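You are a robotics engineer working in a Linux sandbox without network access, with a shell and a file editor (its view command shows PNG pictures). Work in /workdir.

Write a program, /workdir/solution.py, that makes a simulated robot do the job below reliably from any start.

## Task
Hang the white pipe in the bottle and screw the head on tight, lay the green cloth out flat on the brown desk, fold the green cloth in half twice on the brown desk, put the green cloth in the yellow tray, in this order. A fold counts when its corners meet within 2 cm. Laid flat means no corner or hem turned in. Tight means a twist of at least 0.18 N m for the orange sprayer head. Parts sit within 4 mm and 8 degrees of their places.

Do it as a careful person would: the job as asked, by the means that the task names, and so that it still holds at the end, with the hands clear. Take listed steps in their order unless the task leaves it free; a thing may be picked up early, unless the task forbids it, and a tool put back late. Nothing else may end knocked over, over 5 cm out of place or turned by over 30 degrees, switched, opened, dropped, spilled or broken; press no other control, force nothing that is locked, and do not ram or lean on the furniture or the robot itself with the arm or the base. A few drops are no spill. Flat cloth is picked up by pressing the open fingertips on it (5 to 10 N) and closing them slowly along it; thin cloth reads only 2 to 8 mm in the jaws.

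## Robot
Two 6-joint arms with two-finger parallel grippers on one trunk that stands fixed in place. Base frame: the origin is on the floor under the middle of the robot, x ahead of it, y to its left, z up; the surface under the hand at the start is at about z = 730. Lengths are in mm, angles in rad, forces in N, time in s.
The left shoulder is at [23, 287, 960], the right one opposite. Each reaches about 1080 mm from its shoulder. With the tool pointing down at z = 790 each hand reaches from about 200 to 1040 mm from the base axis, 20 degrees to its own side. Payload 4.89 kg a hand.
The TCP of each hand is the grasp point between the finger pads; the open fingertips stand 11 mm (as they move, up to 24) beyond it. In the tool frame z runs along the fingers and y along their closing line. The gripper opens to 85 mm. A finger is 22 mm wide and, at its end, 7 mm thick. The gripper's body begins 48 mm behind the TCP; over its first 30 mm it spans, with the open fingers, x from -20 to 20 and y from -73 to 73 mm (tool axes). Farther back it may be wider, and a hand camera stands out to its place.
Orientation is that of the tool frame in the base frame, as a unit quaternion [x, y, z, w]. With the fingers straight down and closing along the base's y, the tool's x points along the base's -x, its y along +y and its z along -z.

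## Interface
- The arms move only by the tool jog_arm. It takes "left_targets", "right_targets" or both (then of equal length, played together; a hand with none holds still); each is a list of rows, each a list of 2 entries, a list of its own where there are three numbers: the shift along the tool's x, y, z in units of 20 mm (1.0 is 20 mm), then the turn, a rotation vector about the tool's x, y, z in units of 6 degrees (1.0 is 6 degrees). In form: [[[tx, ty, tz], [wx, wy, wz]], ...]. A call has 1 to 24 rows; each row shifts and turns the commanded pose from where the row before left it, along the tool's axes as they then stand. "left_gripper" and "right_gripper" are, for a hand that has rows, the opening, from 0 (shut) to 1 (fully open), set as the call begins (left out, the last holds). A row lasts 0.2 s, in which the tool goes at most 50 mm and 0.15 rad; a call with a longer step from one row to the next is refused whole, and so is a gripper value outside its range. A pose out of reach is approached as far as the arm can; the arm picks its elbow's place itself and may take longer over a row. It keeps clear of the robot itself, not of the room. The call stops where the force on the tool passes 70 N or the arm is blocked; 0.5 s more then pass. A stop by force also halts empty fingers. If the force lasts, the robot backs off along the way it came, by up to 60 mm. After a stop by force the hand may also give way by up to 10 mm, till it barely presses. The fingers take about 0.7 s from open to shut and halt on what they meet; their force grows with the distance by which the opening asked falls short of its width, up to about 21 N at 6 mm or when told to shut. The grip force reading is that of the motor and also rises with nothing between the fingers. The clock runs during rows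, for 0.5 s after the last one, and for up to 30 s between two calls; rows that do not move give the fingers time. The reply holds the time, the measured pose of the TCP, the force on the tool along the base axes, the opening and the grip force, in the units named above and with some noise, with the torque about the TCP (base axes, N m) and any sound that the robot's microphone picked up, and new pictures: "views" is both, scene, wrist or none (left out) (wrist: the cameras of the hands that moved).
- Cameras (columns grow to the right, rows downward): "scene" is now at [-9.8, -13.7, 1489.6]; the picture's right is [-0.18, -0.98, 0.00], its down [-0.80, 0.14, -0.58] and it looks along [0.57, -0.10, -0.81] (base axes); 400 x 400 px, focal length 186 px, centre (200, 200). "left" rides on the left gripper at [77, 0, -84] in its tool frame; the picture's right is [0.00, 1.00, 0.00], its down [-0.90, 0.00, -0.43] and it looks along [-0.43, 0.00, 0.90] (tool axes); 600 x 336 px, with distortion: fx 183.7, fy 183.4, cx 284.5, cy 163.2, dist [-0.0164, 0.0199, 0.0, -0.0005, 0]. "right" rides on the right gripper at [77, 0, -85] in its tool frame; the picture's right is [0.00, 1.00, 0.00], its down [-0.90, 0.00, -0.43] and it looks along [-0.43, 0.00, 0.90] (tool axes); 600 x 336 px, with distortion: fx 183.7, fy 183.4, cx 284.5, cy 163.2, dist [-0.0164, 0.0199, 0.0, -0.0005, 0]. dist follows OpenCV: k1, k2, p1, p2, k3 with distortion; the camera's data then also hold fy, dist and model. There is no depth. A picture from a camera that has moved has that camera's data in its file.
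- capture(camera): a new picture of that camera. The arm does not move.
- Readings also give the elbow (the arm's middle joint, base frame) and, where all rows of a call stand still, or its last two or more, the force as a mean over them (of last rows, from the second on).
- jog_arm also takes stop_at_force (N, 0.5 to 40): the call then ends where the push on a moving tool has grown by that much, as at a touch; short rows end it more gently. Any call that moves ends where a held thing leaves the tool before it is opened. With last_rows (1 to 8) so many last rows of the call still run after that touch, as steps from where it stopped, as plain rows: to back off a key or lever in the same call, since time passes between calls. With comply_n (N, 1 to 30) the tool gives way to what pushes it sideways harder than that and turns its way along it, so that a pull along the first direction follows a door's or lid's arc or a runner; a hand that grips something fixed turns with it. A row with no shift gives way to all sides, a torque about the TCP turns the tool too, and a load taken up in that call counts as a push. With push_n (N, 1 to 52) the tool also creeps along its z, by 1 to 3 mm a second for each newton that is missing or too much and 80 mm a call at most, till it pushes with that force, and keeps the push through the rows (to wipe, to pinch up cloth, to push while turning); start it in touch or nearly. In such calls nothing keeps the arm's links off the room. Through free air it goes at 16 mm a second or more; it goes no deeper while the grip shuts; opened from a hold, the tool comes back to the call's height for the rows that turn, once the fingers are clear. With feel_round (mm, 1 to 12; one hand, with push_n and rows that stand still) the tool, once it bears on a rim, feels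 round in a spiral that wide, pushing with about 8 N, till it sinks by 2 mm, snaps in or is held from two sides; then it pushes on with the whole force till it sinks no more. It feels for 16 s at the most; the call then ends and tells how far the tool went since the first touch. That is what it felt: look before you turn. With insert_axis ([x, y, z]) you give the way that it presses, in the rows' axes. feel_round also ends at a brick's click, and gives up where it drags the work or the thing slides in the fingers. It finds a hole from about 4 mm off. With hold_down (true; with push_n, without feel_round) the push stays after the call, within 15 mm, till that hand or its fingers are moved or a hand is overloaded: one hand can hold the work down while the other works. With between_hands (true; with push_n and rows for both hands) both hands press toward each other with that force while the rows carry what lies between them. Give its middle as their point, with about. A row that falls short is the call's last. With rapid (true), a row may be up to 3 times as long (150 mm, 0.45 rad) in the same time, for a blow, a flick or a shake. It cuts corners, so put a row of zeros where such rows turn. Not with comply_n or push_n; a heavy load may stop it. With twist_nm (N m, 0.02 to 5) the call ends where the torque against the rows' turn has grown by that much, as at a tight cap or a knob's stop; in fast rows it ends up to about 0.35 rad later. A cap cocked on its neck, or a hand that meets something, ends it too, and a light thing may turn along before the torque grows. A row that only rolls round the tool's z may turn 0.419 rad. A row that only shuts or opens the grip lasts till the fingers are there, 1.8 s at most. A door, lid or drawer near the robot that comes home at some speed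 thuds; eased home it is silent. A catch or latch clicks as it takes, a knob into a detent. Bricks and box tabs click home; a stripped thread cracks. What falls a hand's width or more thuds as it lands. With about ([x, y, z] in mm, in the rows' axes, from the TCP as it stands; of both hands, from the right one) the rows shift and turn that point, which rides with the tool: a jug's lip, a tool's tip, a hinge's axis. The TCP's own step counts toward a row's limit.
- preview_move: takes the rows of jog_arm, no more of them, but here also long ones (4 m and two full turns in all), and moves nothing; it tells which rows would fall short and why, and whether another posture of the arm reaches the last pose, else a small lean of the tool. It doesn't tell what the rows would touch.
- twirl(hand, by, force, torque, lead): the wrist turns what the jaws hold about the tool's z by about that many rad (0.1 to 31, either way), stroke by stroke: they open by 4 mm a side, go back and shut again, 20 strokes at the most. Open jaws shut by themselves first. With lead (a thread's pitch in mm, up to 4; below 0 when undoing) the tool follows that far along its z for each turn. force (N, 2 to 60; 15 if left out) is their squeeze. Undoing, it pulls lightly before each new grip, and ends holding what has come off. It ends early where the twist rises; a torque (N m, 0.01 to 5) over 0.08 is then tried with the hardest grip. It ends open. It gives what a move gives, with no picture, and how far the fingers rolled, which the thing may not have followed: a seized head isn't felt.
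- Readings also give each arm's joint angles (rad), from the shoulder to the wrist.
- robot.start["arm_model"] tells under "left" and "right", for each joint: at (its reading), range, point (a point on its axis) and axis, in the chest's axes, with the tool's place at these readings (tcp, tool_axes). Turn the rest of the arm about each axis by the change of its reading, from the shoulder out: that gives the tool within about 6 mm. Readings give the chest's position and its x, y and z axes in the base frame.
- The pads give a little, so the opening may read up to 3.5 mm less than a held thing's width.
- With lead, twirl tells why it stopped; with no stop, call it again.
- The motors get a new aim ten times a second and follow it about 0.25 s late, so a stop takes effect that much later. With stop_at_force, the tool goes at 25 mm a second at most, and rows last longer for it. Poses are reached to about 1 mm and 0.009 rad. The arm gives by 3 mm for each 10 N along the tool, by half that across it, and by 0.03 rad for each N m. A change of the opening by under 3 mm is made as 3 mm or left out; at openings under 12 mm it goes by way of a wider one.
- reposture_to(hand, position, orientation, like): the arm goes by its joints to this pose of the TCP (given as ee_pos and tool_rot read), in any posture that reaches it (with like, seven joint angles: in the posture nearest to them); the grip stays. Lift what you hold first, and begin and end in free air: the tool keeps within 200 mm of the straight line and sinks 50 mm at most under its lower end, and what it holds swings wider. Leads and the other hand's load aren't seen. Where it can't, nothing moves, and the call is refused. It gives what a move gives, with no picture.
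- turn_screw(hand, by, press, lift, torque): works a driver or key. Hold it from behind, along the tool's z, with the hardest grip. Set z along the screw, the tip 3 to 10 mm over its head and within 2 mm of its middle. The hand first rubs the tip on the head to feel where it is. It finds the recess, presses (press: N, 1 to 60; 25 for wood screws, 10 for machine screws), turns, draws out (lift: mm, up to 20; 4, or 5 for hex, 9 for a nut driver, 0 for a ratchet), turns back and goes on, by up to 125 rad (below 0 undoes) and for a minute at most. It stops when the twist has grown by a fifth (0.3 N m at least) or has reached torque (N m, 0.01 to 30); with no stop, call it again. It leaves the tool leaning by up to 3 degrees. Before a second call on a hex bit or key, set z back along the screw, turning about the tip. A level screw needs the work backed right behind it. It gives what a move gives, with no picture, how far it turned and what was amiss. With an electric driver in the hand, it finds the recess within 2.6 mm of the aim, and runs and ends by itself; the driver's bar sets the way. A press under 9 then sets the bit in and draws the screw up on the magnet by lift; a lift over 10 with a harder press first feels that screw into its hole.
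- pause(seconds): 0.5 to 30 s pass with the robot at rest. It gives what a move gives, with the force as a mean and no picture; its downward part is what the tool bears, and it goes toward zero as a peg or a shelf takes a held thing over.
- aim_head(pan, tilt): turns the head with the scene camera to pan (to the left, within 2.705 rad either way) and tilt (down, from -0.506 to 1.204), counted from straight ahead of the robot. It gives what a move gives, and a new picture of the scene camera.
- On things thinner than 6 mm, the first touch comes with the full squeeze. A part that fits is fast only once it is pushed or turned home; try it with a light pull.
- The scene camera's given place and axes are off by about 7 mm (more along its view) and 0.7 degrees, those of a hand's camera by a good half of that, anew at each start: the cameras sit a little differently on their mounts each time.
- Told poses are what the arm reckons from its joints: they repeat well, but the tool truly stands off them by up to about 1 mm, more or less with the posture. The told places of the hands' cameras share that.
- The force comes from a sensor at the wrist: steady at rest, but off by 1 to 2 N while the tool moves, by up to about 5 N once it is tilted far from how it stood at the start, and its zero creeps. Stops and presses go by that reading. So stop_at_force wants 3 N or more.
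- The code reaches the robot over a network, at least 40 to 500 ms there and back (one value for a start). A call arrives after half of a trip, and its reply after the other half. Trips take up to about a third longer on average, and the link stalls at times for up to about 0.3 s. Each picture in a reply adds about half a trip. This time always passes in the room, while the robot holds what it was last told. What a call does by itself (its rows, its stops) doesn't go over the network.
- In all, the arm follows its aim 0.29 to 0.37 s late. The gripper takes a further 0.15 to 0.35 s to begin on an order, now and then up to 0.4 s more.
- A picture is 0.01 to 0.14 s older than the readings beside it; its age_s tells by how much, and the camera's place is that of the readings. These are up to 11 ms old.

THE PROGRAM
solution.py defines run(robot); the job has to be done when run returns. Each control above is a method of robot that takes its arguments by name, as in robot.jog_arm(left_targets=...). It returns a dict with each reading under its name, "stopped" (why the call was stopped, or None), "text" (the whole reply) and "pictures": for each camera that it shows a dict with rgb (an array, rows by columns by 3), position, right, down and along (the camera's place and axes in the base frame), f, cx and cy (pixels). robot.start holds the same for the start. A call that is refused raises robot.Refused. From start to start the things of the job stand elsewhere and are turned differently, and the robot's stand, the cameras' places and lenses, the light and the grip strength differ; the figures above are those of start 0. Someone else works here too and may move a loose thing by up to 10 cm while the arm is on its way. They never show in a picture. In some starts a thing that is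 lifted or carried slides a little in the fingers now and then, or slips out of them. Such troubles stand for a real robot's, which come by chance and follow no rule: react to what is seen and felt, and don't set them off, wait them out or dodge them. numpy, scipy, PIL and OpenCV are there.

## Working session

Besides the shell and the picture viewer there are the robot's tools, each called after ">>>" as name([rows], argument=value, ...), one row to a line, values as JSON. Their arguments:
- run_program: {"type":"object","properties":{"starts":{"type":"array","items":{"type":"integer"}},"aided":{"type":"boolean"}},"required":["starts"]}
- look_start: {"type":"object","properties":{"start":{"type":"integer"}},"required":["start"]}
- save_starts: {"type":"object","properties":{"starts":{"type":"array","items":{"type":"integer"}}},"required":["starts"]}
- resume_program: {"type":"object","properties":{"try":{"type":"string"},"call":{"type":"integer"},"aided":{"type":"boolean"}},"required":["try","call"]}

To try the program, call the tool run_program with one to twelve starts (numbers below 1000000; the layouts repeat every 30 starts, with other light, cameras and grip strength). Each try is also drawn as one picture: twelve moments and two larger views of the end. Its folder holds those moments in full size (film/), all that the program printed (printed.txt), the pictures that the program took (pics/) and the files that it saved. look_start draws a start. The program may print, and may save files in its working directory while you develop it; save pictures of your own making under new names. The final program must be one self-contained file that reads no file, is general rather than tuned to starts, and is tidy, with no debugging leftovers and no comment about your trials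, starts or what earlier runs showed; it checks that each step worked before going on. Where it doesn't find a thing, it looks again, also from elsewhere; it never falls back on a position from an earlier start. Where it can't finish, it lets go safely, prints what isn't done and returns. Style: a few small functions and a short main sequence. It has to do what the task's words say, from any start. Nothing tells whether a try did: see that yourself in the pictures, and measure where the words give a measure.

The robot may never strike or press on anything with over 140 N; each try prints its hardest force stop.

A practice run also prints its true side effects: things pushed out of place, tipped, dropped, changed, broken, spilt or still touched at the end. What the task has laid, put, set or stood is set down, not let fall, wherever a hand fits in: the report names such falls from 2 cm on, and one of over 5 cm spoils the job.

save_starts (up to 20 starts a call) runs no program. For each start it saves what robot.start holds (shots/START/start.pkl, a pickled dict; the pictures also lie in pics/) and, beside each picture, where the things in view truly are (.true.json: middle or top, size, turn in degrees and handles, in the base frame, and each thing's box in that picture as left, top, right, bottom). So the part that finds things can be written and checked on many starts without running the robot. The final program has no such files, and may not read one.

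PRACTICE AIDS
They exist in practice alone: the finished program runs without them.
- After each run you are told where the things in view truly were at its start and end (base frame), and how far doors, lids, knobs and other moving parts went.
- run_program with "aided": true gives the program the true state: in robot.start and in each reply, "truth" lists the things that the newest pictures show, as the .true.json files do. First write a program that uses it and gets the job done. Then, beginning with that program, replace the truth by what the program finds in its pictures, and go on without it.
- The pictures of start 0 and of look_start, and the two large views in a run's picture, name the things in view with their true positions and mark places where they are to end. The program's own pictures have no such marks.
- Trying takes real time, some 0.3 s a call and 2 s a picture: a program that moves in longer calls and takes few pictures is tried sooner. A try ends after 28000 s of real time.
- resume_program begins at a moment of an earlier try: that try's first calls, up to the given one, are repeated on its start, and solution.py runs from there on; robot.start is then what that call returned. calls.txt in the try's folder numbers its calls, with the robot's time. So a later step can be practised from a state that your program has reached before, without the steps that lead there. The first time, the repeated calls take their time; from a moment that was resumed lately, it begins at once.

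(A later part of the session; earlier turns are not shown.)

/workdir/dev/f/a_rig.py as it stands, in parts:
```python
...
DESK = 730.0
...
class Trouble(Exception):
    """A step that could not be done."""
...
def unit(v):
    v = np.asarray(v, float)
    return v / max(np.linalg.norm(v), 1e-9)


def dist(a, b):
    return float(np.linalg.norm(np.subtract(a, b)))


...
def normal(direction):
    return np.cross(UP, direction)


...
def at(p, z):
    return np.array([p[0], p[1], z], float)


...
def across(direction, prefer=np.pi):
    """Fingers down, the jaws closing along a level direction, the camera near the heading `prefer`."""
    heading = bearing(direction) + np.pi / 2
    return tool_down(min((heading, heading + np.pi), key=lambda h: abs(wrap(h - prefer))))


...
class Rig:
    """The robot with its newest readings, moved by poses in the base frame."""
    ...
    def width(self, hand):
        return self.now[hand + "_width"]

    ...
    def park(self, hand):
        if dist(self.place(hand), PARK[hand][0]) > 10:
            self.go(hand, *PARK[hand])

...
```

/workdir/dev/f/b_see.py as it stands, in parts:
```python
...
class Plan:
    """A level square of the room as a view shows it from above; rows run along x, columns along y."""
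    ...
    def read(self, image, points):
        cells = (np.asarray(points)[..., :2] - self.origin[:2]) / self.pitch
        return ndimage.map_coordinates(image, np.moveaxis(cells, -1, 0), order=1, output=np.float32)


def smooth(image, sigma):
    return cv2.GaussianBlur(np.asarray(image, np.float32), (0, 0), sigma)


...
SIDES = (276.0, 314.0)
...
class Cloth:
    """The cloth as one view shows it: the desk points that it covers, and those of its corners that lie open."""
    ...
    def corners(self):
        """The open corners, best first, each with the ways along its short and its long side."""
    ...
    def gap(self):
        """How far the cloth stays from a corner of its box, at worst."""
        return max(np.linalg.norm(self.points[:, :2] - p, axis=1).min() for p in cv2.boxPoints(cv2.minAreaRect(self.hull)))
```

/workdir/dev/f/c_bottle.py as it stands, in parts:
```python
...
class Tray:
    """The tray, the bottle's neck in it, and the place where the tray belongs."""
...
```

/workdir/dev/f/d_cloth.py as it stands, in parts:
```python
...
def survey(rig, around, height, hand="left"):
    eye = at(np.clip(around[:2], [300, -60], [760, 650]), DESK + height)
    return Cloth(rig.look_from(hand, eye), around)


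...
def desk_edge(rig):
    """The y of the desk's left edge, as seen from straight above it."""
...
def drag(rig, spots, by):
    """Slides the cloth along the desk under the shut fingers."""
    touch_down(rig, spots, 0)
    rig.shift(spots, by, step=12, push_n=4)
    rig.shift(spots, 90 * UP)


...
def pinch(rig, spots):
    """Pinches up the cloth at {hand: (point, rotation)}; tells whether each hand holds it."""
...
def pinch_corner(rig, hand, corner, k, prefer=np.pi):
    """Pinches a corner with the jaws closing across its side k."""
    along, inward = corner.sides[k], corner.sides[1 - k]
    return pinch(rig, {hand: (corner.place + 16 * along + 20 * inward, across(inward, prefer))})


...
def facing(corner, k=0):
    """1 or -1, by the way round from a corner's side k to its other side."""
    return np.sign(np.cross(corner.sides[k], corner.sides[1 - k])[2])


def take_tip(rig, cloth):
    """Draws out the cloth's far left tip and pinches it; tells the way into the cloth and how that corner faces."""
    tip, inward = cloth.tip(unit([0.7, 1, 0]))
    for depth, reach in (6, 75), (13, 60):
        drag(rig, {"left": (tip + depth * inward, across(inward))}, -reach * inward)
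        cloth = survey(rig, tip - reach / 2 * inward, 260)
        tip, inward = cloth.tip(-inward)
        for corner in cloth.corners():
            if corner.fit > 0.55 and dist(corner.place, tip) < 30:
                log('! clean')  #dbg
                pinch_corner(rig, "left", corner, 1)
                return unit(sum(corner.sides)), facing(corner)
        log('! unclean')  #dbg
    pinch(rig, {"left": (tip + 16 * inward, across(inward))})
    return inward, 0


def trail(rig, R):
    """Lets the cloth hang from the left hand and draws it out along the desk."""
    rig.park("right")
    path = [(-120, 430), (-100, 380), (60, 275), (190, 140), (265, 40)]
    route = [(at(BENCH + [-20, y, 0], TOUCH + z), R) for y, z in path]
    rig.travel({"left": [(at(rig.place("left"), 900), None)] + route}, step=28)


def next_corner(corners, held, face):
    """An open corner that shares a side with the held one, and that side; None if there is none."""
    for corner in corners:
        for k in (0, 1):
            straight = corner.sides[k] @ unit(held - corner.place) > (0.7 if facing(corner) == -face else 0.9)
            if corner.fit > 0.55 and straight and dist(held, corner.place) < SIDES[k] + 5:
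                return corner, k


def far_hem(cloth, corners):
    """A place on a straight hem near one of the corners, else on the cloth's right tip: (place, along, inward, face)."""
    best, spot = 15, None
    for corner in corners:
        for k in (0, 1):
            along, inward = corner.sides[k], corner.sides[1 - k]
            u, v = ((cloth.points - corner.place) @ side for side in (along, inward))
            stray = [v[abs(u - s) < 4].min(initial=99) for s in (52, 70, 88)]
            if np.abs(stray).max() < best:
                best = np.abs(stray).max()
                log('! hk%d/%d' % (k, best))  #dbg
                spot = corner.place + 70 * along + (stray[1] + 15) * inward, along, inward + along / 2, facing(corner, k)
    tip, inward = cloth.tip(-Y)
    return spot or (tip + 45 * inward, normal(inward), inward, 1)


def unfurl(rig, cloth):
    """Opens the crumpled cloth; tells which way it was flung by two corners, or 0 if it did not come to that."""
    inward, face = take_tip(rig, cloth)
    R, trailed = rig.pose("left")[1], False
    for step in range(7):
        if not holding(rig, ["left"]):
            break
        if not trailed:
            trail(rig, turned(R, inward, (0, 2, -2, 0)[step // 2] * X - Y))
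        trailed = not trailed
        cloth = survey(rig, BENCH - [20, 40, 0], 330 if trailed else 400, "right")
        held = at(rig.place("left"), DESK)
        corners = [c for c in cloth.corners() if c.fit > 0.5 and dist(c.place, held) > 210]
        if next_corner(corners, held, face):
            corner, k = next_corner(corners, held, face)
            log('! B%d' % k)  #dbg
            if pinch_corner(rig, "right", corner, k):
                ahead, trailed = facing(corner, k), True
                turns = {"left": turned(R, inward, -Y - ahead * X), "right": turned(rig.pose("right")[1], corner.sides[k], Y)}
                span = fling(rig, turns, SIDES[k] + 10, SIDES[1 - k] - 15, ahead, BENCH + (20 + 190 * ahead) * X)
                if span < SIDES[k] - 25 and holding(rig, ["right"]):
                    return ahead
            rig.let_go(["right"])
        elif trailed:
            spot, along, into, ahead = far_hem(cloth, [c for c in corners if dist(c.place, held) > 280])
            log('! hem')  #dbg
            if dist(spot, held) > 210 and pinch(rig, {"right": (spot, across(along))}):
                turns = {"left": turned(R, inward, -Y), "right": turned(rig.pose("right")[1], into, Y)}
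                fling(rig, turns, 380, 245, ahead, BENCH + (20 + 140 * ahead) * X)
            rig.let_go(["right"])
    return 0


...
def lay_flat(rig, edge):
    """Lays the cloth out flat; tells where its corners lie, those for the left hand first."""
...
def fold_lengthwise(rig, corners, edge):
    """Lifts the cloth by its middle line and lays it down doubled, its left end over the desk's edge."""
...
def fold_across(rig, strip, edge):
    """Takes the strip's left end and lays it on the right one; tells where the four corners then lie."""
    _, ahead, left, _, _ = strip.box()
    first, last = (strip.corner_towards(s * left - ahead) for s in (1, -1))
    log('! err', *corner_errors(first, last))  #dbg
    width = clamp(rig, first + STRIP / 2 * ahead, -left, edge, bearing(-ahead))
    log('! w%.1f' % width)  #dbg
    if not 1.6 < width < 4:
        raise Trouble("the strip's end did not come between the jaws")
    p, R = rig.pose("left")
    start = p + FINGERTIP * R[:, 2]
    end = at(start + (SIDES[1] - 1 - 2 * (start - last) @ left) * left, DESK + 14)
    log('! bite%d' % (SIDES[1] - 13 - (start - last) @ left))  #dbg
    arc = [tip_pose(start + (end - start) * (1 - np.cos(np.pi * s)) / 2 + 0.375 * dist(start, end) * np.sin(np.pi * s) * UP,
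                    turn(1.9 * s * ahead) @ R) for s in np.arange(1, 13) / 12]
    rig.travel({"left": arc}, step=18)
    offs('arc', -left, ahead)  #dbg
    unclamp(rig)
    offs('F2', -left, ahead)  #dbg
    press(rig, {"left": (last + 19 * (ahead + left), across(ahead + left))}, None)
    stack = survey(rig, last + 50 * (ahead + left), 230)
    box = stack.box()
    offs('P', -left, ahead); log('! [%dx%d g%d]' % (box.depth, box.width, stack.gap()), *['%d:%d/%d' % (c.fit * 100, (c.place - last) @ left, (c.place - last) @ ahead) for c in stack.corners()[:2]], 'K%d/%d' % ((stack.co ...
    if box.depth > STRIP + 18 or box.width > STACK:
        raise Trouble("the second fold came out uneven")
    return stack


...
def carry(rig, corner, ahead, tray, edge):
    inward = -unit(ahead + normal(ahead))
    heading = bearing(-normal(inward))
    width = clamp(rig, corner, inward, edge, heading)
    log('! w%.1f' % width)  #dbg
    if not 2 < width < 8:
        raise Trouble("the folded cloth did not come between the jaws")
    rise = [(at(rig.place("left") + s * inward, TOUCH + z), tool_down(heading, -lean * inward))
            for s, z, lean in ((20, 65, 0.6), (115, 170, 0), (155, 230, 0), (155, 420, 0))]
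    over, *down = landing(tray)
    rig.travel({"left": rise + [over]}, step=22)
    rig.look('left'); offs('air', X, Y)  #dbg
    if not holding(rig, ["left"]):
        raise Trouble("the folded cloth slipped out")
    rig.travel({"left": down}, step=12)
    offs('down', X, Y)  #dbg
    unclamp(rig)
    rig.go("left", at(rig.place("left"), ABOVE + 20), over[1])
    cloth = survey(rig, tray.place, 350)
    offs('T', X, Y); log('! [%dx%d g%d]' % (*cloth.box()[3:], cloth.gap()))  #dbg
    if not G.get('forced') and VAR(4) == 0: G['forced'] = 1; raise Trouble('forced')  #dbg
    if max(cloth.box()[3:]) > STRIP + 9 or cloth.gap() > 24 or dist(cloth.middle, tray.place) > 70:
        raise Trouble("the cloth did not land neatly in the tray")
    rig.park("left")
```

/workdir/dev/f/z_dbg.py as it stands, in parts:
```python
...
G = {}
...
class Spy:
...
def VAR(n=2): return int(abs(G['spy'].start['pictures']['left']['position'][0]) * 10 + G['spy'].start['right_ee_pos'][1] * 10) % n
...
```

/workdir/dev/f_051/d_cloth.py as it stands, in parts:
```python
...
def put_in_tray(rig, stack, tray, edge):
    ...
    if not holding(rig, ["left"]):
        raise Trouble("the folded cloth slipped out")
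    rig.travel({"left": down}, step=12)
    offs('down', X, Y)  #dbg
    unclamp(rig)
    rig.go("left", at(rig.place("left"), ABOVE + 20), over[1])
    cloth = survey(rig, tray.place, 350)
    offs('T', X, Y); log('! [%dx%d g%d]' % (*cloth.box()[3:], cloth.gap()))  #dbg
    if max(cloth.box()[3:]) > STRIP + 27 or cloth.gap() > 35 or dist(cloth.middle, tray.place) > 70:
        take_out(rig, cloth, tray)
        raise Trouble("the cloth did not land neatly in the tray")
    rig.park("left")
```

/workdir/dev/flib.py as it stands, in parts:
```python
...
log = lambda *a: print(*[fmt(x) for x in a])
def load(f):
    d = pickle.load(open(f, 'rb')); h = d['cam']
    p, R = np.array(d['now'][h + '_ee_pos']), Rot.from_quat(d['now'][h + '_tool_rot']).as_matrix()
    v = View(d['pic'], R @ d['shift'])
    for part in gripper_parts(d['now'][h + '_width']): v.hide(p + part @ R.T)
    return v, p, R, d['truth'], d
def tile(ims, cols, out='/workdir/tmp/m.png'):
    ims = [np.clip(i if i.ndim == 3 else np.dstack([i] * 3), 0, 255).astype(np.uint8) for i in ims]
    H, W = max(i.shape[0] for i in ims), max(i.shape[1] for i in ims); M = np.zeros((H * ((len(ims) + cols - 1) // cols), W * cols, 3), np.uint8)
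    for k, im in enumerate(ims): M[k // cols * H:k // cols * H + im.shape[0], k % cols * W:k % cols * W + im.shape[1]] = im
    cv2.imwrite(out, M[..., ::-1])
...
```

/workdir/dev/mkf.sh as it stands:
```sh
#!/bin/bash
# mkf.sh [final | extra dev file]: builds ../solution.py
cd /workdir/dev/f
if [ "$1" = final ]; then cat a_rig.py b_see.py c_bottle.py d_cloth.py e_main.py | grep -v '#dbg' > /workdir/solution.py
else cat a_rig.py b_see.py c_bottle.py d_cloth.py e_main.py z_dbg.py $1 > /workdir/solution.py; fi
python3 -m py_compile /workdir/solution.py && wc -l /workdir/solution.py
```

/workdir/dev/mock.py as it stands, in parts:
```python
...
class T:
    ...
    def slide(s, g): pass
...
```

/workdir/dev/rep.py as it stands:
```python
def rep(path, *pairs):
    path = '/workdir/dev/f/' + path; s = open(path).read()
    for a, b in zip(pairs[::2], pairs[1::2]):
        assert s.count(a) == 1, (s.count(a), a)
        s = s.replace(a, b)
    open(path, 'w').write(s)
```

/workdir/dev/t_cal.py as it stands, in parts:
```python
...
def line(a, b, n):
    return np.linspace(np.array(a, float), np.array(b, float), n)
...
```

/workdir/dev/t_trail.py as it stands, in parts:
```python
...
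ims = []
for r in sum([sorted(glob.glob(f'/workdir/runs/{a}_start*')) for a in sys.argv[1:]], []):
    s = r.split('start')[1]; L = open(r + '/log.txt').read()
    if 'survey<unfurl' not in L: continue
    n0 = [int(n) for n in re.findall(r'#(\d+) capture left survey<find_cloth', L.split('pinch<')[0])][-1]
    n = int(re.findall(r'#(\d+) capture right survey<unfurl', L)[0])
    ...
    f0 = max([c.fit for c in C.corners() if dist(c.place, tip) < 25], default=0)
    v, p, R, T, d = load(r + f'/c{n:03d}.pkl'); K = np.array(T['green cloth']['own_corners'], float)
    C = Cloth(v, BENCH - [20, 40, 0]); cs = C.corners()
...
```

View /workdir/tmp/m.png

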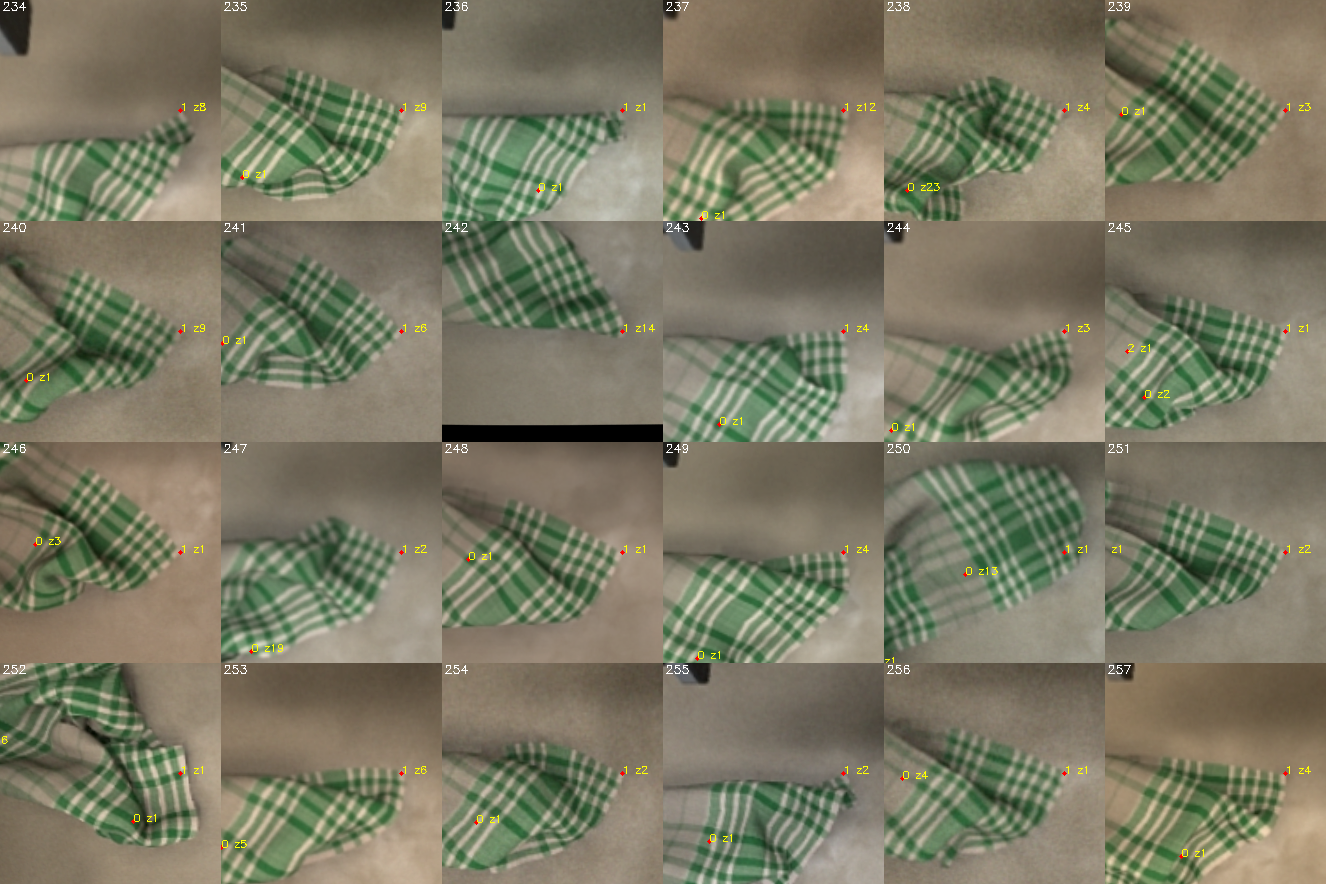

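```bash
cd /workdir/dev; cat f2.py; for r in 050 051 058; do python3 f2.py $r | cut -c1-230; done
```

```text
#!/usr/bin/env python3
"""f2.py run: y of the strip's corners and the hand through the second fold"""
import sys,glob,re,json,numpy as np
for r in sorted(glob.glob(f'/workdir/runs/{sys.argv[1]}_start*'), key=lambda r: int(r.split('start')[1])):
    s=r.split('start')[1]; rows=[]; K=None
    for l in open(r+'/log.txt'):
        if l.startswith('#'):
            h=re.search(r' l (\[[^\]]*\])',l); rows.append([l, np.array(json.loads(h.group(1))) if h else None, K])
        m=re.search(r'cloth (\[\[.*?\]\]) ([\d.]+) top (\d+)',l)
        if m and l.strip().startswith('='): K=np.array(json.loads(m.group(1)),float); rows[-1][2]=K
    I=[k for k,x in enumerate(rows) if 'grip<clamp<fold_across' in x[0]]
    for i in I:
        K0=rows[i-2][2]; o=np.argsort(K0[:,1]); lo,hi=o[:2],o[2:]
        y0=K0[lo,1].mean()
        j=next((k for k in range(i,len(rows)) if 'unclamp<fold' in rows[k][0]),None)
        if j is None: continue
        f=lambda K,ix: '%4.0f/%2.0f'%(K[ix,1].mean()-y0,K[ix,2].mean()-730)
        print(s,'len',f(K0,hi),'lift',f(rows[i-1][2],hi),'grip',f(rows[i][2],hi),'hand %4.0f'%(rows[i][1][1]-y0),'| end hand %3.0f'%(rows[j-1][1][1]-y0),'top',f(rows[j-1][2],hi),'bot',f(rows[j-1][2],lo),'| open',f(rows[j][2],hi),'| free',f(rows[j+1][2],hi),'bot',f(rows[j+1][2],lo))
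222 len  310/ 0 lift  310/ 0 grip  310/ 4 hand  321 | end hand   5 top    1/20 bot    0/ 6 | open   -2/12 | free   -2/12 bot   -0/ 4
223 len  308/-6 lift  308/-6 grip  312/-1 hand  318 | end hand   6 top    2/26 bot   -1/ 2 | open   -3/18 | free   -5/ 8 bot   -0/ 2
224 len  314/-6 lift  314/-6 grip  316/-2 hand  318 | end hand   8 top    2/21 bot    0/ 4 | open    0/16 | free   -0/12 bot    0/ 4
225 len  299/-5 lift  299/-5 grip  302/ 8 hand  314 | end hand   2 top   10/21 bot   -1/ 1 | open    6/16 | free    6/17 bot   -2/ 1
226 len  310/-8 lift  310/-8 grip  315/-2 hand  318 | end hand   2 top  -10/21 bot    2/ 4 | open  -12/17 | free  -14/10 bot    2/ 4
227 len  315/ 2 lift  315/ 2 grip  315/ 3 hand  325 | end hand   1 top   -4/14 bot    2/ 6 | open   -4/10 | free   -4/ 8 bot    2/ 5
228 len  308/ 2 lift  308/ 2 grip  308/ 5 hand  322 | end hand  -3 top   -2/ 8 bot    0/ 2 | open   -2/ 8 | free   -4/ 6 bot    0/ 2
229 len  312/-6 lift  312/-6 grip  314/-2 hand  322 | end hand   1 top   -0/18 bot    0/ 2 | open   -2/14 | free   -2/12 bot    0/ 2
230 len  314/-2 lift  314/-2 grip  316/ 2 hand  320 | end hand   9 top    1/14 bot    1/ 2 | open    0/13 | free    0/ 8 bot    1/ 2
231 len  316/ 1 lift  316/ 1 grip  316/ 2 hand  322 | end hand  -0 top   -5/16 bot    2/ 4 | open   -6/ 9 | free   -4/ 6 bot    2/ 2
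233 len  314/-4 lift  314/-4 grip  314/ 1 hand  318 | end hand   9 top   -0/24 bot    0/ 4 | open   -4/18 | free   -4/ 6 bot   -0/ 3
234 len  310/-10 lift  314/ 0 grip  311/ 5 hand  303 | end hand   9 top    1/21 bot    1/ 3 | open   -2/14 | free   -2/ 7 bot    1/ 2
235 len  310/-8 lift  314/-2 grip  307/-2 hand  309 | end hand   7 top    6/24 bot    0/ 5 | open    2/17 | free    1/15 bot    0/ 2
236 len  312/-5 lift  313/-2 grip  312/ 0 hand  305 | end hand   3 top   -9/19 bot    6/ 4 | open  -10/16 | free  -10/ 4 bot    6/ 2
237 len  310/-6 lift  314/-2 grip  310/-0 hand  307 | end hand   4 top   -4/28 bot    0/ 2 | open  -10/19 | free  -12/10 bot    0/ 2
238 len  315/-2 lift  316/ 4 grip  316/ 8 hand  308 | end hand   2 top  -10/18 bot    3/ 4 | open  -14/10 | free  -14/ 3 bot    3/ 2
239 len  306/-6 lift  310/-1 grip  308/ 1 hand  306 | end hand  -4 top   -2/16 bot    0/ 2 | open   -2/10 | free   -2/ 8 bot    0/ 2
240 len  310/-6 lift  314/-2 grip  309/-2 hand  311 | end hand   2 top    4/21 bot    1/ 4 | open    2/17 | free    0/13 bot    1/ 2
241 len  312/-4 lift  314/ 2 grip  311/ 7 hand  307 | end hand   1 top   -4/18 bot    0/ 4 | open   -6/14 | free   -6/ 6 bot    0/ 2
242 len  312/-6 lift  314/ 2 grip  312/ 4 hand  308 | end hand   9 top    2/16 bot    0/ 2 | open   -0/10 | free   -0/ 7 bot    0/ 2
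243 len  302/-2 lift  303/ 3 grip  302/ 7 hand  298 | end hand  -2 top   -6/18 bot    1/ 6 | open   -7/14 | free   -7/10 bot    1/ 4
244 len  314/-3 lift  316/ 2 grip  313/ 8 hand  308 | end hand  -5 top  -12/19 bot    4/ 2 | open  -14/14 | free  -14/ 5 bot    4/ 2
245 len  310/-4 lift  314/ 0 grip  311/ 1 hand  307 | end hand   3 top   -9/19 bot    0/ 2 | open  -12/12 | free  -12/ 9 bot    0/ 2
246 len  314/ 1 lift  314/ 8 grip  311/14 hand  309 | end hand  13 top    6/12 bot    0/ 2 | open    6/10 | free    4/ 8 bot    0/ 2
247 len  312/-4 lift  314/ 1 grip  308/ 0 hand  306 | end hand  12 top    4/21 bot    0/ 4 | open    2/14 | free    2/ 8 bot    0/ 2
248 len  309/-6 lift  312/-2 grip  309/ 3 hand  307 | end hand  10 top   10/25 bot    0/ 4 | open    5/16 | free    4/14 bot    0/ 4
249 len  314/-2 lift  314/ 1 grip  313/ 2 hand  310 | end hand  -1 top  -13/15 bot    5/ 2 | open  -14/12 | free  -14/ 5 bot    5/ 2
250 len  296/-9 lift  300/-2 grip  297/ 5 hand  303 | end hand  23 top   28/21 bot    2/ 2 | open   24/15 | free   24/16 bot    2/ 2
250 len  286/-14 lift  296/-8 grip  294/ 0 hand  299 | end hand  23 top   75/13 bot    3/ 2 | open   68/17 | free   64/16 bot    3/ 2
251 len  314/-8 lift  317/-0 grip  315/ 5 hand  308 | end hand  12 top    8/25 bot    2/ 5 | open    3/14 | free    3/12 bot    2/ 2
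252 len  303/ 3 lift  304/ 7 grip  300/14 hand  310 | end hand   4 top   16/24 bot    0/ 2 | open   13/21 | free   10/18 bot    0/ 2
253 len  316/-2 lift  316/ 2 grip  313/ 2 hand  308 | end hand   6 top   -0/18 bot    2/ 2 | open   -2/14 | free   -2/ 6 bot    2/ 2
254 len  308/-3 lift  309/ 0 grip  306/ 8 hand  310 | end hand  11 top   17/28 bot    2/ 6 | open   13/21 | free   11/14 bot    2/ 3
255 len  316/-1 lift  316/ 2 grip  314/ 6 hand  310 | end hand   9 top    6/21 bot    2/ 2 | open    4/11 | free    4/ 8 bot    2/ 2
255 len  312/ 2 lift  312/ 4 grip  310/ 4 hand  306 | end hand  -1 top    8/26 bot   -0/ 2 | open    1/20 | free    0/20 bot   -1/ 2
256 len  313/-6 lift  316/-0 grip  310/-2 hand  311 | end hand   9 top    4/18 bot    0/ 2 | open    3/14 | free    2/10 bot    0/ 2
257 len  312/-4 lift  314/ 2 grip  312/ 8 hand  308 | end hand   5 top    3/21 bot    1/ 6 | open    0/18 | free   -0/12 bot    0/ 4
257 len  294/-2 lift  297/ 2 grip  291/12 hand  293 | end hand  -5 top   -4/17 bot    1/ 2 | open   -8/16 | free   -9/15 bot    0/ 2
```

```bash
cd /workdir/dev; python3 s.py 058 f 246,247,248,249,251,253,255,256,257 | sed 's/AGAIN.*//' | sed 's/ s [-0-9/ ]*> [-0-9/ ]*//g' | cut -c1-620; cat t_in2.py
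```

```text
246: |#233 p2.7,2.7 S282 F0 3/16 F1 3/21 [137x309 g11] over16 22/-9 16/11 err 3,-2 3,0w2.3 bite16 arc max20 5/-6/2 1/-3/1 -2/3/19 -4/6/5 t34 F2 max11 4/-3/3 0/-1/1 -2/1/12 -2/3/4 t17 P max8 3/-2/3 0/0/1 -2/0/8 0/1/4 t14 [139x128 g7] 87:2/-3 83:133/-4 K6/-3 moved max8 t14 over-287 h3.12 0,5 run11 moved max13 t14 over25 h1.11 5,-2 t73/2 rim 14.10 [-63.0, 249.0] t76/2 moved max13 t14 over25 h1.09 5,-1w4.2 slant0 air max6 t454 down max7 t58 T max11 -2/0/12 0/-4/13 0/3/5 2/2/11 t37 [138x131 g24] 
247: |#212 p2.9,2.9 S282 F0 2/8 F1 8/8 [137x311 g16] over18 21/-8 20/0 err 2,-1 -2,-2w2.3 bite16 arc max25 2/-4/8 2/-2/1 -4/2/25 0/4/17 t32 F2 max8 1/-2/3 1/0/1 -2/0/9 0/1/8 t15 P max7 1/-2/4 1/0/1 -2/0/8 0/1/7 t15 [139x127 g7] 87:4/0 81:135/-1 K8/0 moved max7 t15 over-285 h3.12 -2,5 run9 moved max15 t14 over25 h1.08 4,-1 t81/1 rim 14 [11.0, 245.0] t85/1 moved max15 t14 over24 h1.07 4,-3w4.0 slant0 air max6 t451 down max5 t58 T max9 0/0/8 3/1/13 -1/-2/5 -2/1/7 t23 [126x137 g8] t89/1 rim 14 [209.0, -360.0] t75/1 END max9 t23 t709
248: |#233 p2.7,2.7 S282 F0 4/5 F1 5/11 [140x311 g19] over14 15/-11 18/0 err 4,-1 0,-1w2.4 bite15 arc max33 6/-2/8 3/0/1 -11/-2/31 2/4/19 t32 F2 max18 3/0/7 0/2/1 -4/-1/18 0/0/10 t18 P max16 3/0/6 0/2/1 -4/-2/16 0/0/9 t16 [138x127 g7] 86:5/-6 84:134/-3 K8/-3 moved max16 t16 over-285 h3.10 -3,5 run10 moved max25 t16 over25 h1.07 9,-3 t90/1 rim 13.90 [10.0, 247.0] t90/0 moved max25 t16 over25 h1.06 8,-2w4.1 slant0 air max5 t452 down max7 t60 T max22 -4/3/9 1/7/19 1/-9/5 1/-2/7 t25 [128x138 g19] t90/0 rim 13.90 [121.0, -330.0] t85/1 END max22 t25 t737
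249: |#253 p2.4,3.2 S282 F0 5/5 F1 2/7 [140x318 g15] over16 21/-4 17/1 err 0,-4 1,-6w2.4 bite8 arc max25 -9/-4/3 -9/-2/1 9/4/17 9/1/13 t31 F2 max21 -9/-2/3 -9/-1/1 10/4/5 8/0/5 t24 P max20 -9/-2/3 -9/0/1 10/3/4 8/0/4 t25 [141x127 g8] 87:-9/0 83:121/-6 K-4/-2 moved max20 t25 over-305 h3.14 -1,-6 run29 moved max20 t26 over13 h1.21 -5,1 run16 moved max19 t25 over14 h1.23 -4,1 run15 moved max19 t25 over17 h1.25 -4,1 run12 moved max20 t25 over21 h1.25 -4,2 t66/2 rim 13.60 [-67.0, 250.0] t74/2 moved max20 t25 over19 h1.25 -4,1 run10 moved max20 t25 over21 h1.27 -4,2w2.8 slant0 air max25 t441 down max24 t51 T max30 -3/-
251: |#232 p2.9,2.4 S282 F0 2/5 F1 5/6 [139x313 g18] over18 19/-11 21/-5 err 5,0 -2,0w2.4 bite15 arc max28 3/-3/7 2/0/3 -7/1/30 1/2/20 t34 F2 max11 1/-1/2 0/1/1 -2/0/12 1/0/11 t15 P max10 1/-2/2 0/2/1 -1/0/11 1/0/10 t14 [138x128 g9] 89:5/-1 83:135/0 K8/2 moved max10 t14 over-285 h3.11 0,4 run14 moved max16 t14 over27 h1.07 7,-1 t88/2 rim 14.10 [12.0, 248.0] t90/1 moved max16 t14 over27 h1.08 7,-1w4.0 slant0 air max4 t450 down max4 t57 T max10 0/0/8 -2/3/12 3/-1/5 0/-2/6 t19 [136x129 g11] t90/1 rim 14.10 [102.0, -265.0] t89/1 END max9 t19 t706
253: |#214 p2.4,2.4 S282 F0 4/5 F1 3/3 [137x311 g8] over16 23/-2 21/-2 err -1,-4 -1,-3w2.4 bite12 arc max20 0/-6/2 0/-2/1 -1/5/19 3/2/18 t31 F2 max8 -1/-3/2 -1/0/1 0/2/8 4/0/5 t14 P max7 -1/-3/3 -1/0/1 0/2/7 4/0/4 t14 [140x128 g8] 86:2/1 82:133/1 K5/0 moved max7 t14 over-291 h3.12 -1,2 run16 moved max15 t14 over23 h1.09 1,-4 t66/2 rim 13.90 [-57.0, 253.0] t66/1 moved max15 t14 over24 h1.10 1,-3w4.4 slant0 air max6 t451 down max6 t56 T max10 0/1/11 -4/-1/12 0/1/5 4/0/6 t31 [134x135 g19] t66/2 rim 13.90 [196.0, -439.0] t92/1 END max10 t31 t739
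255: |#259 p2.4,2.4 S282 F0 3/10 F1 3/12 [140x314 g11] over16 21/-7 20/5 err -2,-6 -5,0w2.4 bite13 arc max28 2/-5/2 1/-2/1 -4/5/27 0/2/15 t34 F2 max11 1/-3/2 0/-1/1 -2/1/11 0/2/5 t17 P max9 1/-2/2 0/0/1 -2/1/9 1/2/5 t15 [138x128 g7] 87:4/2 83:134/3 K7/3 moved max9 t15 over-289 h3.12 -2,3 run15 moved max15 t14 over25 h1.10 4,-2 t89/2 rim 14 [11.0, 248.0] t90/3 moved max15 t14 over25 h1.08 6,-2w4.1 slant0 air max7 t449 down max7 t58 T max8 0/-1/11 0/2/13 1/0/5 -2/-1/11 t51 [133x132 g29] 
256: |#215 p2.8,2.8 S282 F0 3/5 F1 4/12 [140x314 g19] over18 13/-10 20/-1 err 0,1 0,0w2.4 bite13 arc max22 2/-5/3 1/0/1 -7/2/21 2/3/14 t30 F2 max11 1/-3/2 0/0/1 -4/1/11 1/0/10 t15 P max10 1/-3/2 0/1/1 -4/1/10 2/0/9 t15 [138x128 g9] 87:4/-1 82:135/-2 K7/1 moved max10 t15 over-288 h3.10 0,6 run18 moved max17 t14 over22 h1.09 -4,-6 t89/2 rim 14 [-11.0, 250.0] t83/2 moved max17 t14 over24 h1.09 5,-4w4.4 slant0 air max9 t451 down max11 t59 T max5 1/0/8 -1/0/10 -1/1/5 2/-1/7 t29 [132x139 g17] t88/2 rim 14 [77.0, -283.0] t82/2 END max5 t29 t622
257: |#222 p2.7,2.3 S282 F0 6/14 F1 12/14 [140x312 g10] over16 19/-10 18/2 err 2,-1 -3,-4w2.3 bite12 arc max25 1/-4/12 0/-1/1 -4/0/26 2/5/16 t31 F2 max14 0/-4/7 0/0/1 0/1/15 1/3/10 t15 P max12 0/-4/5 0/0/1 0/0/13 1/2/7 t14 [140x128 g6] 89:3/1 83:133/2 K6/0 moved max12 t14 over-290 h3.12 -3,2 run13 moved max22 t14 over27 h1.08 4,0 t65/3 rim 14 [-41.0, 248.0] t63/2 moved max22 t14 over26 h1.07 4,0w4.3 slant0 air max6 t450 down max6 t54 T max17 1/3/11 -5/-2/20 2/2/5 2/-2/7 t31 [130x136 g10] 
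exec(open('/workdir/dev/flib.py').read())
ims = []
for r in sorted(glob.glob('/workdir/runs/%s_start*' % sys.argv[1])):
    for f in sorted(glob.glob(r + '/c*.pkl'))[::-1]:
        d = pickle.load(open(f, 'rb'))
        if d['who'].startswith('survey<put_in_tray'):
            v, p, R, T, d = load(f)
            if 'yellow tray' not in T or 'small bottle' not in T: break
            t = T['yellow tray']; c = at(t['centre'], DESK); a = np.radians(t['yaw']); b = at(T['small bottle']['centre'], DESK)
            u, w = (s * np.sign(s @ (b - c)) for s in (way(a), normal(way(a))))
            K = np.array(T['green cloth']['own_corners'])
            print(r[-3:], 'hand', np.cross(u, w)[2], 'bottle', np.round([(b - c) @ u, (b - c) @ w]), 'K', np.round([(K.mean(0) - c) @ u, (K.mean(0) - c) @ w]), t['size'])
            g = lattice(np.arange(-150, 150, 1.), np.arange(-130, 130, 1.)).reshape(300, 260, 2)
            im = v.sample(at(c, FLOOR + 4) + g[..., :1] * u + g[..., 1:] * w, v.rgb).astype(np.float32)
            im = np.ascontiguousarray(np.clip(im * 130 / np.median(im.max(2)), 0, 255).astype(np.uint8))
            cv2.putText(im, r[-3:], (2, 12), 0, .4, (255, 255, 255))
            for k in K: cv2.circle(im, (int((k - c) @ w + 130), int((k - c) @ u + 150)), 2, (255, 0, 0), -1)
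            ims.append(im); break
tile(ims, 6)
```

```bash
cd /workdir/dev; cp -r f f_058; python3 - <<'E'
exec(open('/workdir/dev/rep.py').read())
s=open('/workdir/dev/f/d_cloth.py').read()
a=s.index('def take_tip'); b=s.index('def trail')
s=s[:a]+'''def first_hold(rig, cloth):
    """Pinches an open corner, else the hem near the far left tip, since a curled tip would take a crease.

    Tells the way from that corner or tip into the cloth.
    """
    for corner in cloth.corners():
        if corner.fit > 0.72 and dist(corner.place, cloth.tip(-sum(corner.sides))[0]) < 20:
            log('! clean')  #dbg
            pinch_corner(rig, "left", corner, 1)
            return unit(sum(corner.sides))
    log('! unclean')  #dbg
    tip, inward = cloth.tip(unit([0.7, 1, 0]))
    ring = cloth.points[abs(np.linalg.norm(cloth.points - tip, axis=1) - 52) < 3]
    hem = ring[np.argmax(ring @ normal(inward))]
    into = normal(unit(tip - hem))
    drag(rig, {"left": (hem + 18 * into, across(into))}, -70 * inward)
    survey(rig, hem, 260)  #dbg
    pinch(rig, {"left": (hem + 18 * into - 70 * inward, across(into))})
    return inward


'''+s[b:]
open('/workdir/dev/f/d_cloth.py','w').write(s)
rep('d_cloth.py', '''def next_corner(corners, held, face):''', '''def next_corner(corners, held):''',
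 '''corner.sides[k] @ unit(held - corner.place) > (0.7 if facing(corner) == -face else 0.9)''', '''corner.sides[k] @ unit(held - corner.place) > 0.8''',
 '''    inward, face = take_tip(rig, cloth)
''', '''    inward = first_hold(rig, cloth)
''',
 '''        trailed = not trailed
''', '''        if rig.width("left") > 3.8:
            break
        trailed = not trailed
''',
 '''dist(c.place, held) > 210]
        if next_corner(corners, held, face):
            corner, k = next_corner(corners, held, face)
''', '''dist(c.place, held) > 190]
        if next_corner(corners, held):
            corner, k = next_corner(corners, held)
''',
 '''dist(c.place, held) > 280])''', '''dist(c.place, held) > 260])''',
 '''if dist(spot, held) > 210 and''', '''if dist(spot, held) > 190 and''',
 '''(tip + 45 * inward, normal(inward), inward, 1)''', '''(tip + 55 * inward, normal(inward), inward, 1)''',
 '''    end = at(start + (SIDES[1] - 1 - 2 * (start - last) @ left) * left, DESK + 14)
''', '''    end = at(start + (26 + (last - start) @ left) * left, DESK + 14)
''',
 '''    if not G.get('forced') and VAR(4) == 0: G['forced'] = 1; raise Trouble('forced')  #dbg
''', '',
 '''cloth.gap() > 24 or dist''', '''cloth.gap() > 35 or dist''')
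E
grep -n "def hold_up" -A18 f/d_cloth.py | head -5
cat > t_hem.py <<'E'
exec(open('/workdir/dev/flib.py').read())
import re
ims = []; done = set()
for r in sum([sorted(glob.glob(f'/workdir/runs/{a}_start*')) for a in sys.argv[1:]], []):
    s = r.split('start')[1]; L = open(r + '/log.txt').read().split('pinch<')[0]
    if 'survey<find_cloth' not in L or int(s) % 30 in done: continue
    done.add(int(s) % 30)
    n = [int(n) for n in re.findall(r'#(\d+) capture left survey<find_cloth', L)][-1]
    v, p, R, T, d = load(r + f'/c{n:03d}.pkl'); K = np.array(T['green cloth']['own_corners'], float)
    cloth = Cloth(v, K.mean(0)); c = cloth.middle + [10, 15, 0]; S = 1
    tip, inward = cloth.tip(unit([0.7, 1, 0]))
    ring = cloth.points[abs(np.linalg.norm(cloth.points - tip, axis=1) - 52) < 3]
    hem = ring[np.argmax(ring @ normal(inward))]; into = normal(unit(tip - hem))
    P = Plan(v, c, 110, DESK + 2, 1 / S); im = P.rgb[::-1, ::-1]; im = np.ascontiguousarray(np.clip(im * 125 / np.median(im), 0, 255).astype(np.uint8))
    px = lambda q: (int(S * (110 - (q[1] - c[1]))), int(S * (110 - (q[0] - c[0]))))
    for i, k in enumerate(K): cv2.circle(im, px(k), 2, (255, 0, 0), -1); cv2.putText(im, '%d' % i, px(k), 0, .35, (255, 255, 0))
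    q = hem + 18 * into; cv2.circle(im, px(q), 8, (0, 0, 255), 1); cv2.line(im, px(q), px(q - 70 * inward), (0, 0, 255))
    cv2.putText(im, 'L%d' % (int(s) % 30), (2, 12), 0, .45, (255, 255, 255)); ims.append(im)
tile(ims, 6)
E
python3 t_hem.py 058 051 050
```

```text
78:def hold_up(rig, turns, middle, span):
79-    """Lifts the cloth with both hands to `middle` and pulls it taut along y, by `span` at most; tells the span."""
80-    left, right = map(rig.place, HANDS)
81-    half, centre, swing = min(dist(left, right), span) * 0.47, (left + right) / 2, bearing(left - right)
82-    routes = {}
```

View /workdir/tmp/m.png

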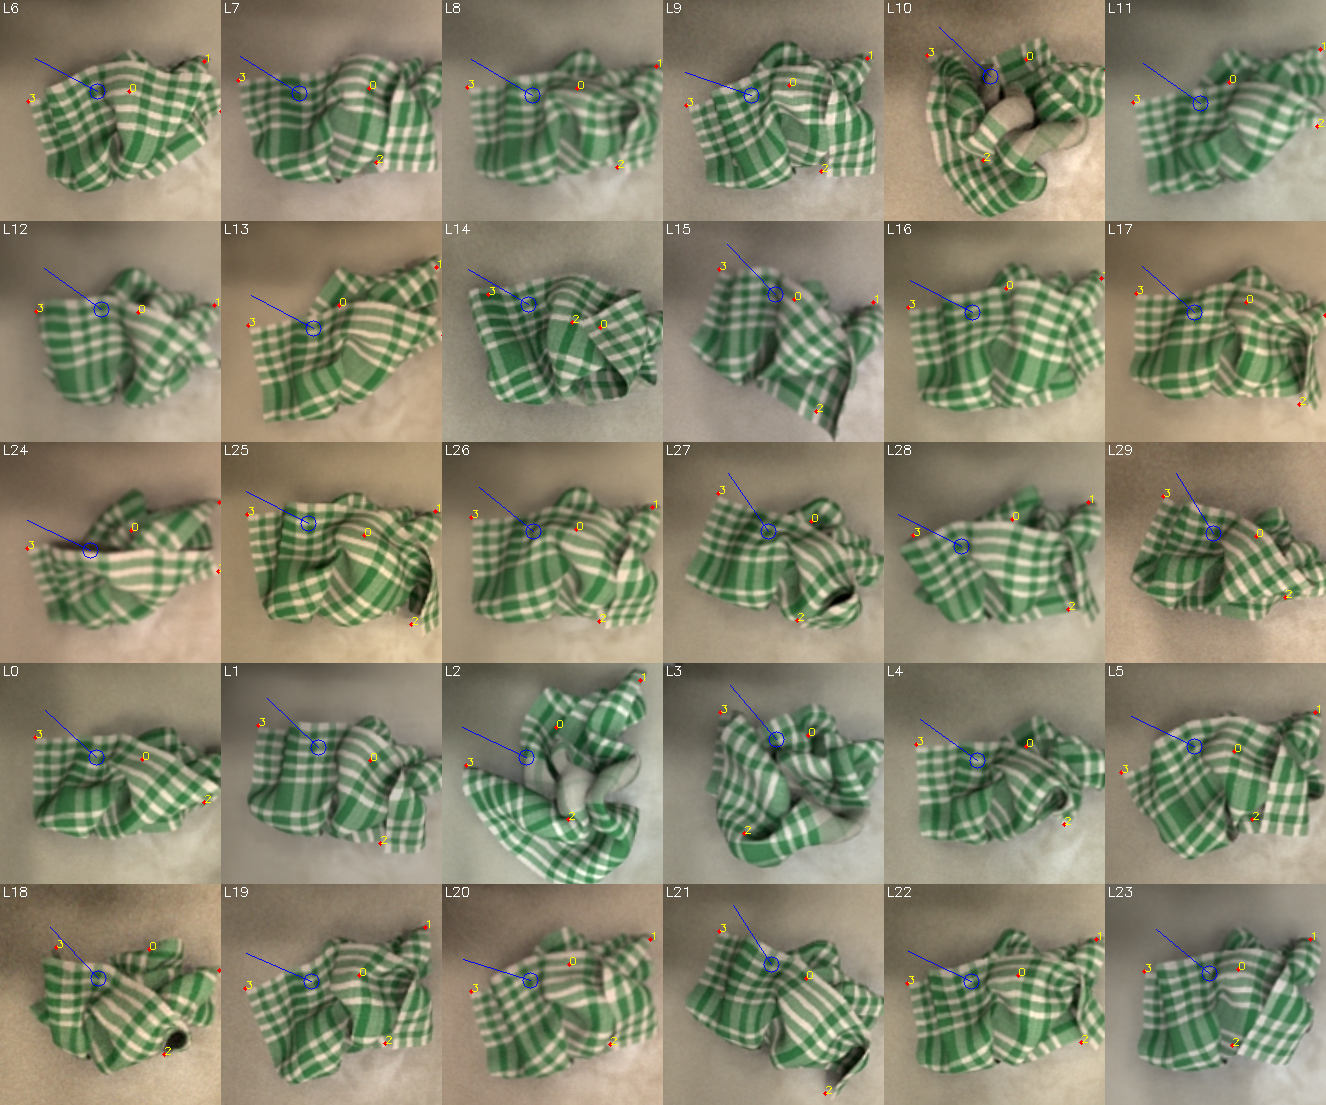

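```bash
cd /workdir/dev; python3 - <<'E'
exec(open('/workdir/dev/rep.py').read())
rep('d_cloth.py', '''    ring = cloth.points[abs(np.linalg.norm(cloth.points - tip, axis=1) - 52) < 3]
    hem = ring[np.argmax(ring @ normal(inward))]
''', '''    ring = cloth.points[abs(np.linalg.norm(cloth.points - tip, axis=1) - 43) < 3]
    hem = ring[np.argmax(ring @ normal(inward) + 60 * (cloth.plan.read(smooth(cloth.green, 1), ring) > 0.3))]
''')
s=open('/workdir/dev/t_hem.py').read().replace('- 52)','- 43)').replace('ring @ normal(inward))','ring @ normal(inward) + 60 * (cloth.plan.read(smooth(cloth.green, 1), ring) > 0.3))')
open('/workdir/dev/t_hem.py','w').write(s)
E
python3 t_hem.py 058 051 050
cat > f/x_cloth.py <<'E'

def run(robot):
    robot = Spy(robot); rig = Rig(robot); robot.rig = rig
    try:
        rig.park("left"); tray = Tray(rig)
        tray.slide([np.clip(510 + (tray.place - tray.neck)[0], 485, 560), -275])
        log('! t%d\n! /' % rig.now['t'])
        edge = desk_edge(rig)
        corners = lay_flat(rig, edge); log('! t%d\n! |' % rig.now['t'])
        fold_across(rig, fold_lengthwise(rig, corners, edge), edge)
    except (Trouble, robot.Refused) as trouble: log('! TROUBLE', trouble)
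    log('! t%d' % rig.now['t'])
_find = find_cloth
def find_cloth(rig):
    if rig.now['t'] > 680 and sys._getframe(1).f_code.co_name == 'lay_flat': _find(rig); raise Trouble('time')
    return _find(rig)
E
./mkf.sh x_cloth.py; cd /workdir/tmp; python3 ../dev/mock.py | tail -3
```

```text
1472 /workdir/solution.py
! w2.4
! slant0.00
lost sight of the cloth
```

View /workdir/tmp/m.png

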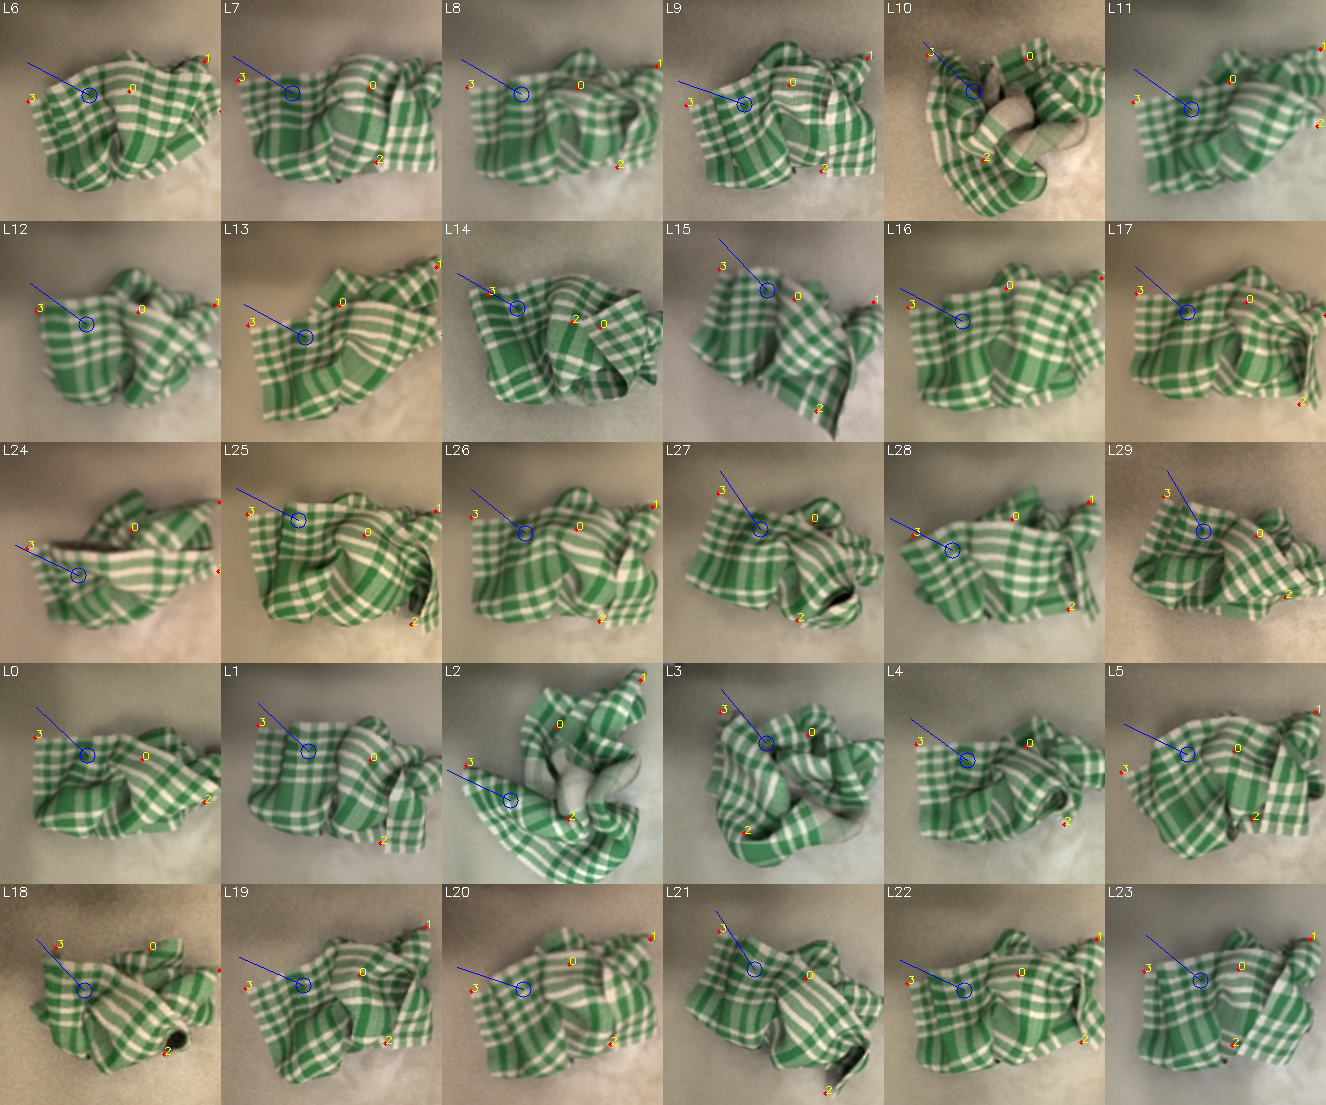

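```bash
cd /workdir/dev; python3 - <<'E'
exec(open('/workdir/dev/rep.py').read())
rep('d_cloth.py', '''    drag(rig, {"left": (hem + 18 * into, across(into))}, -70 * inward)
    survey(rig, hem, 260)  #dbg
    pinch(rig, {"left": (hem + 18 * into - 70 * inward, across(into))})
''', '''    spot, by = hem + 18 * into, -65 * inward
    if VAR(2): by = -65 * unit(into + 0.4 * inward); log('! sideways')  #dbg
    drag(rig, {"left": (spot, across(into))}, by)
    survey(rig, spot + by, 260)  #dbg
    pinch(rig, {"left": (spot + by, across(into))})
''')
E
sed -i 's/> 680/> 600/' f/x_cloth.py; ./mkf.sh x_cloth.py
```

```text
1474 /workdir/solution.py
```

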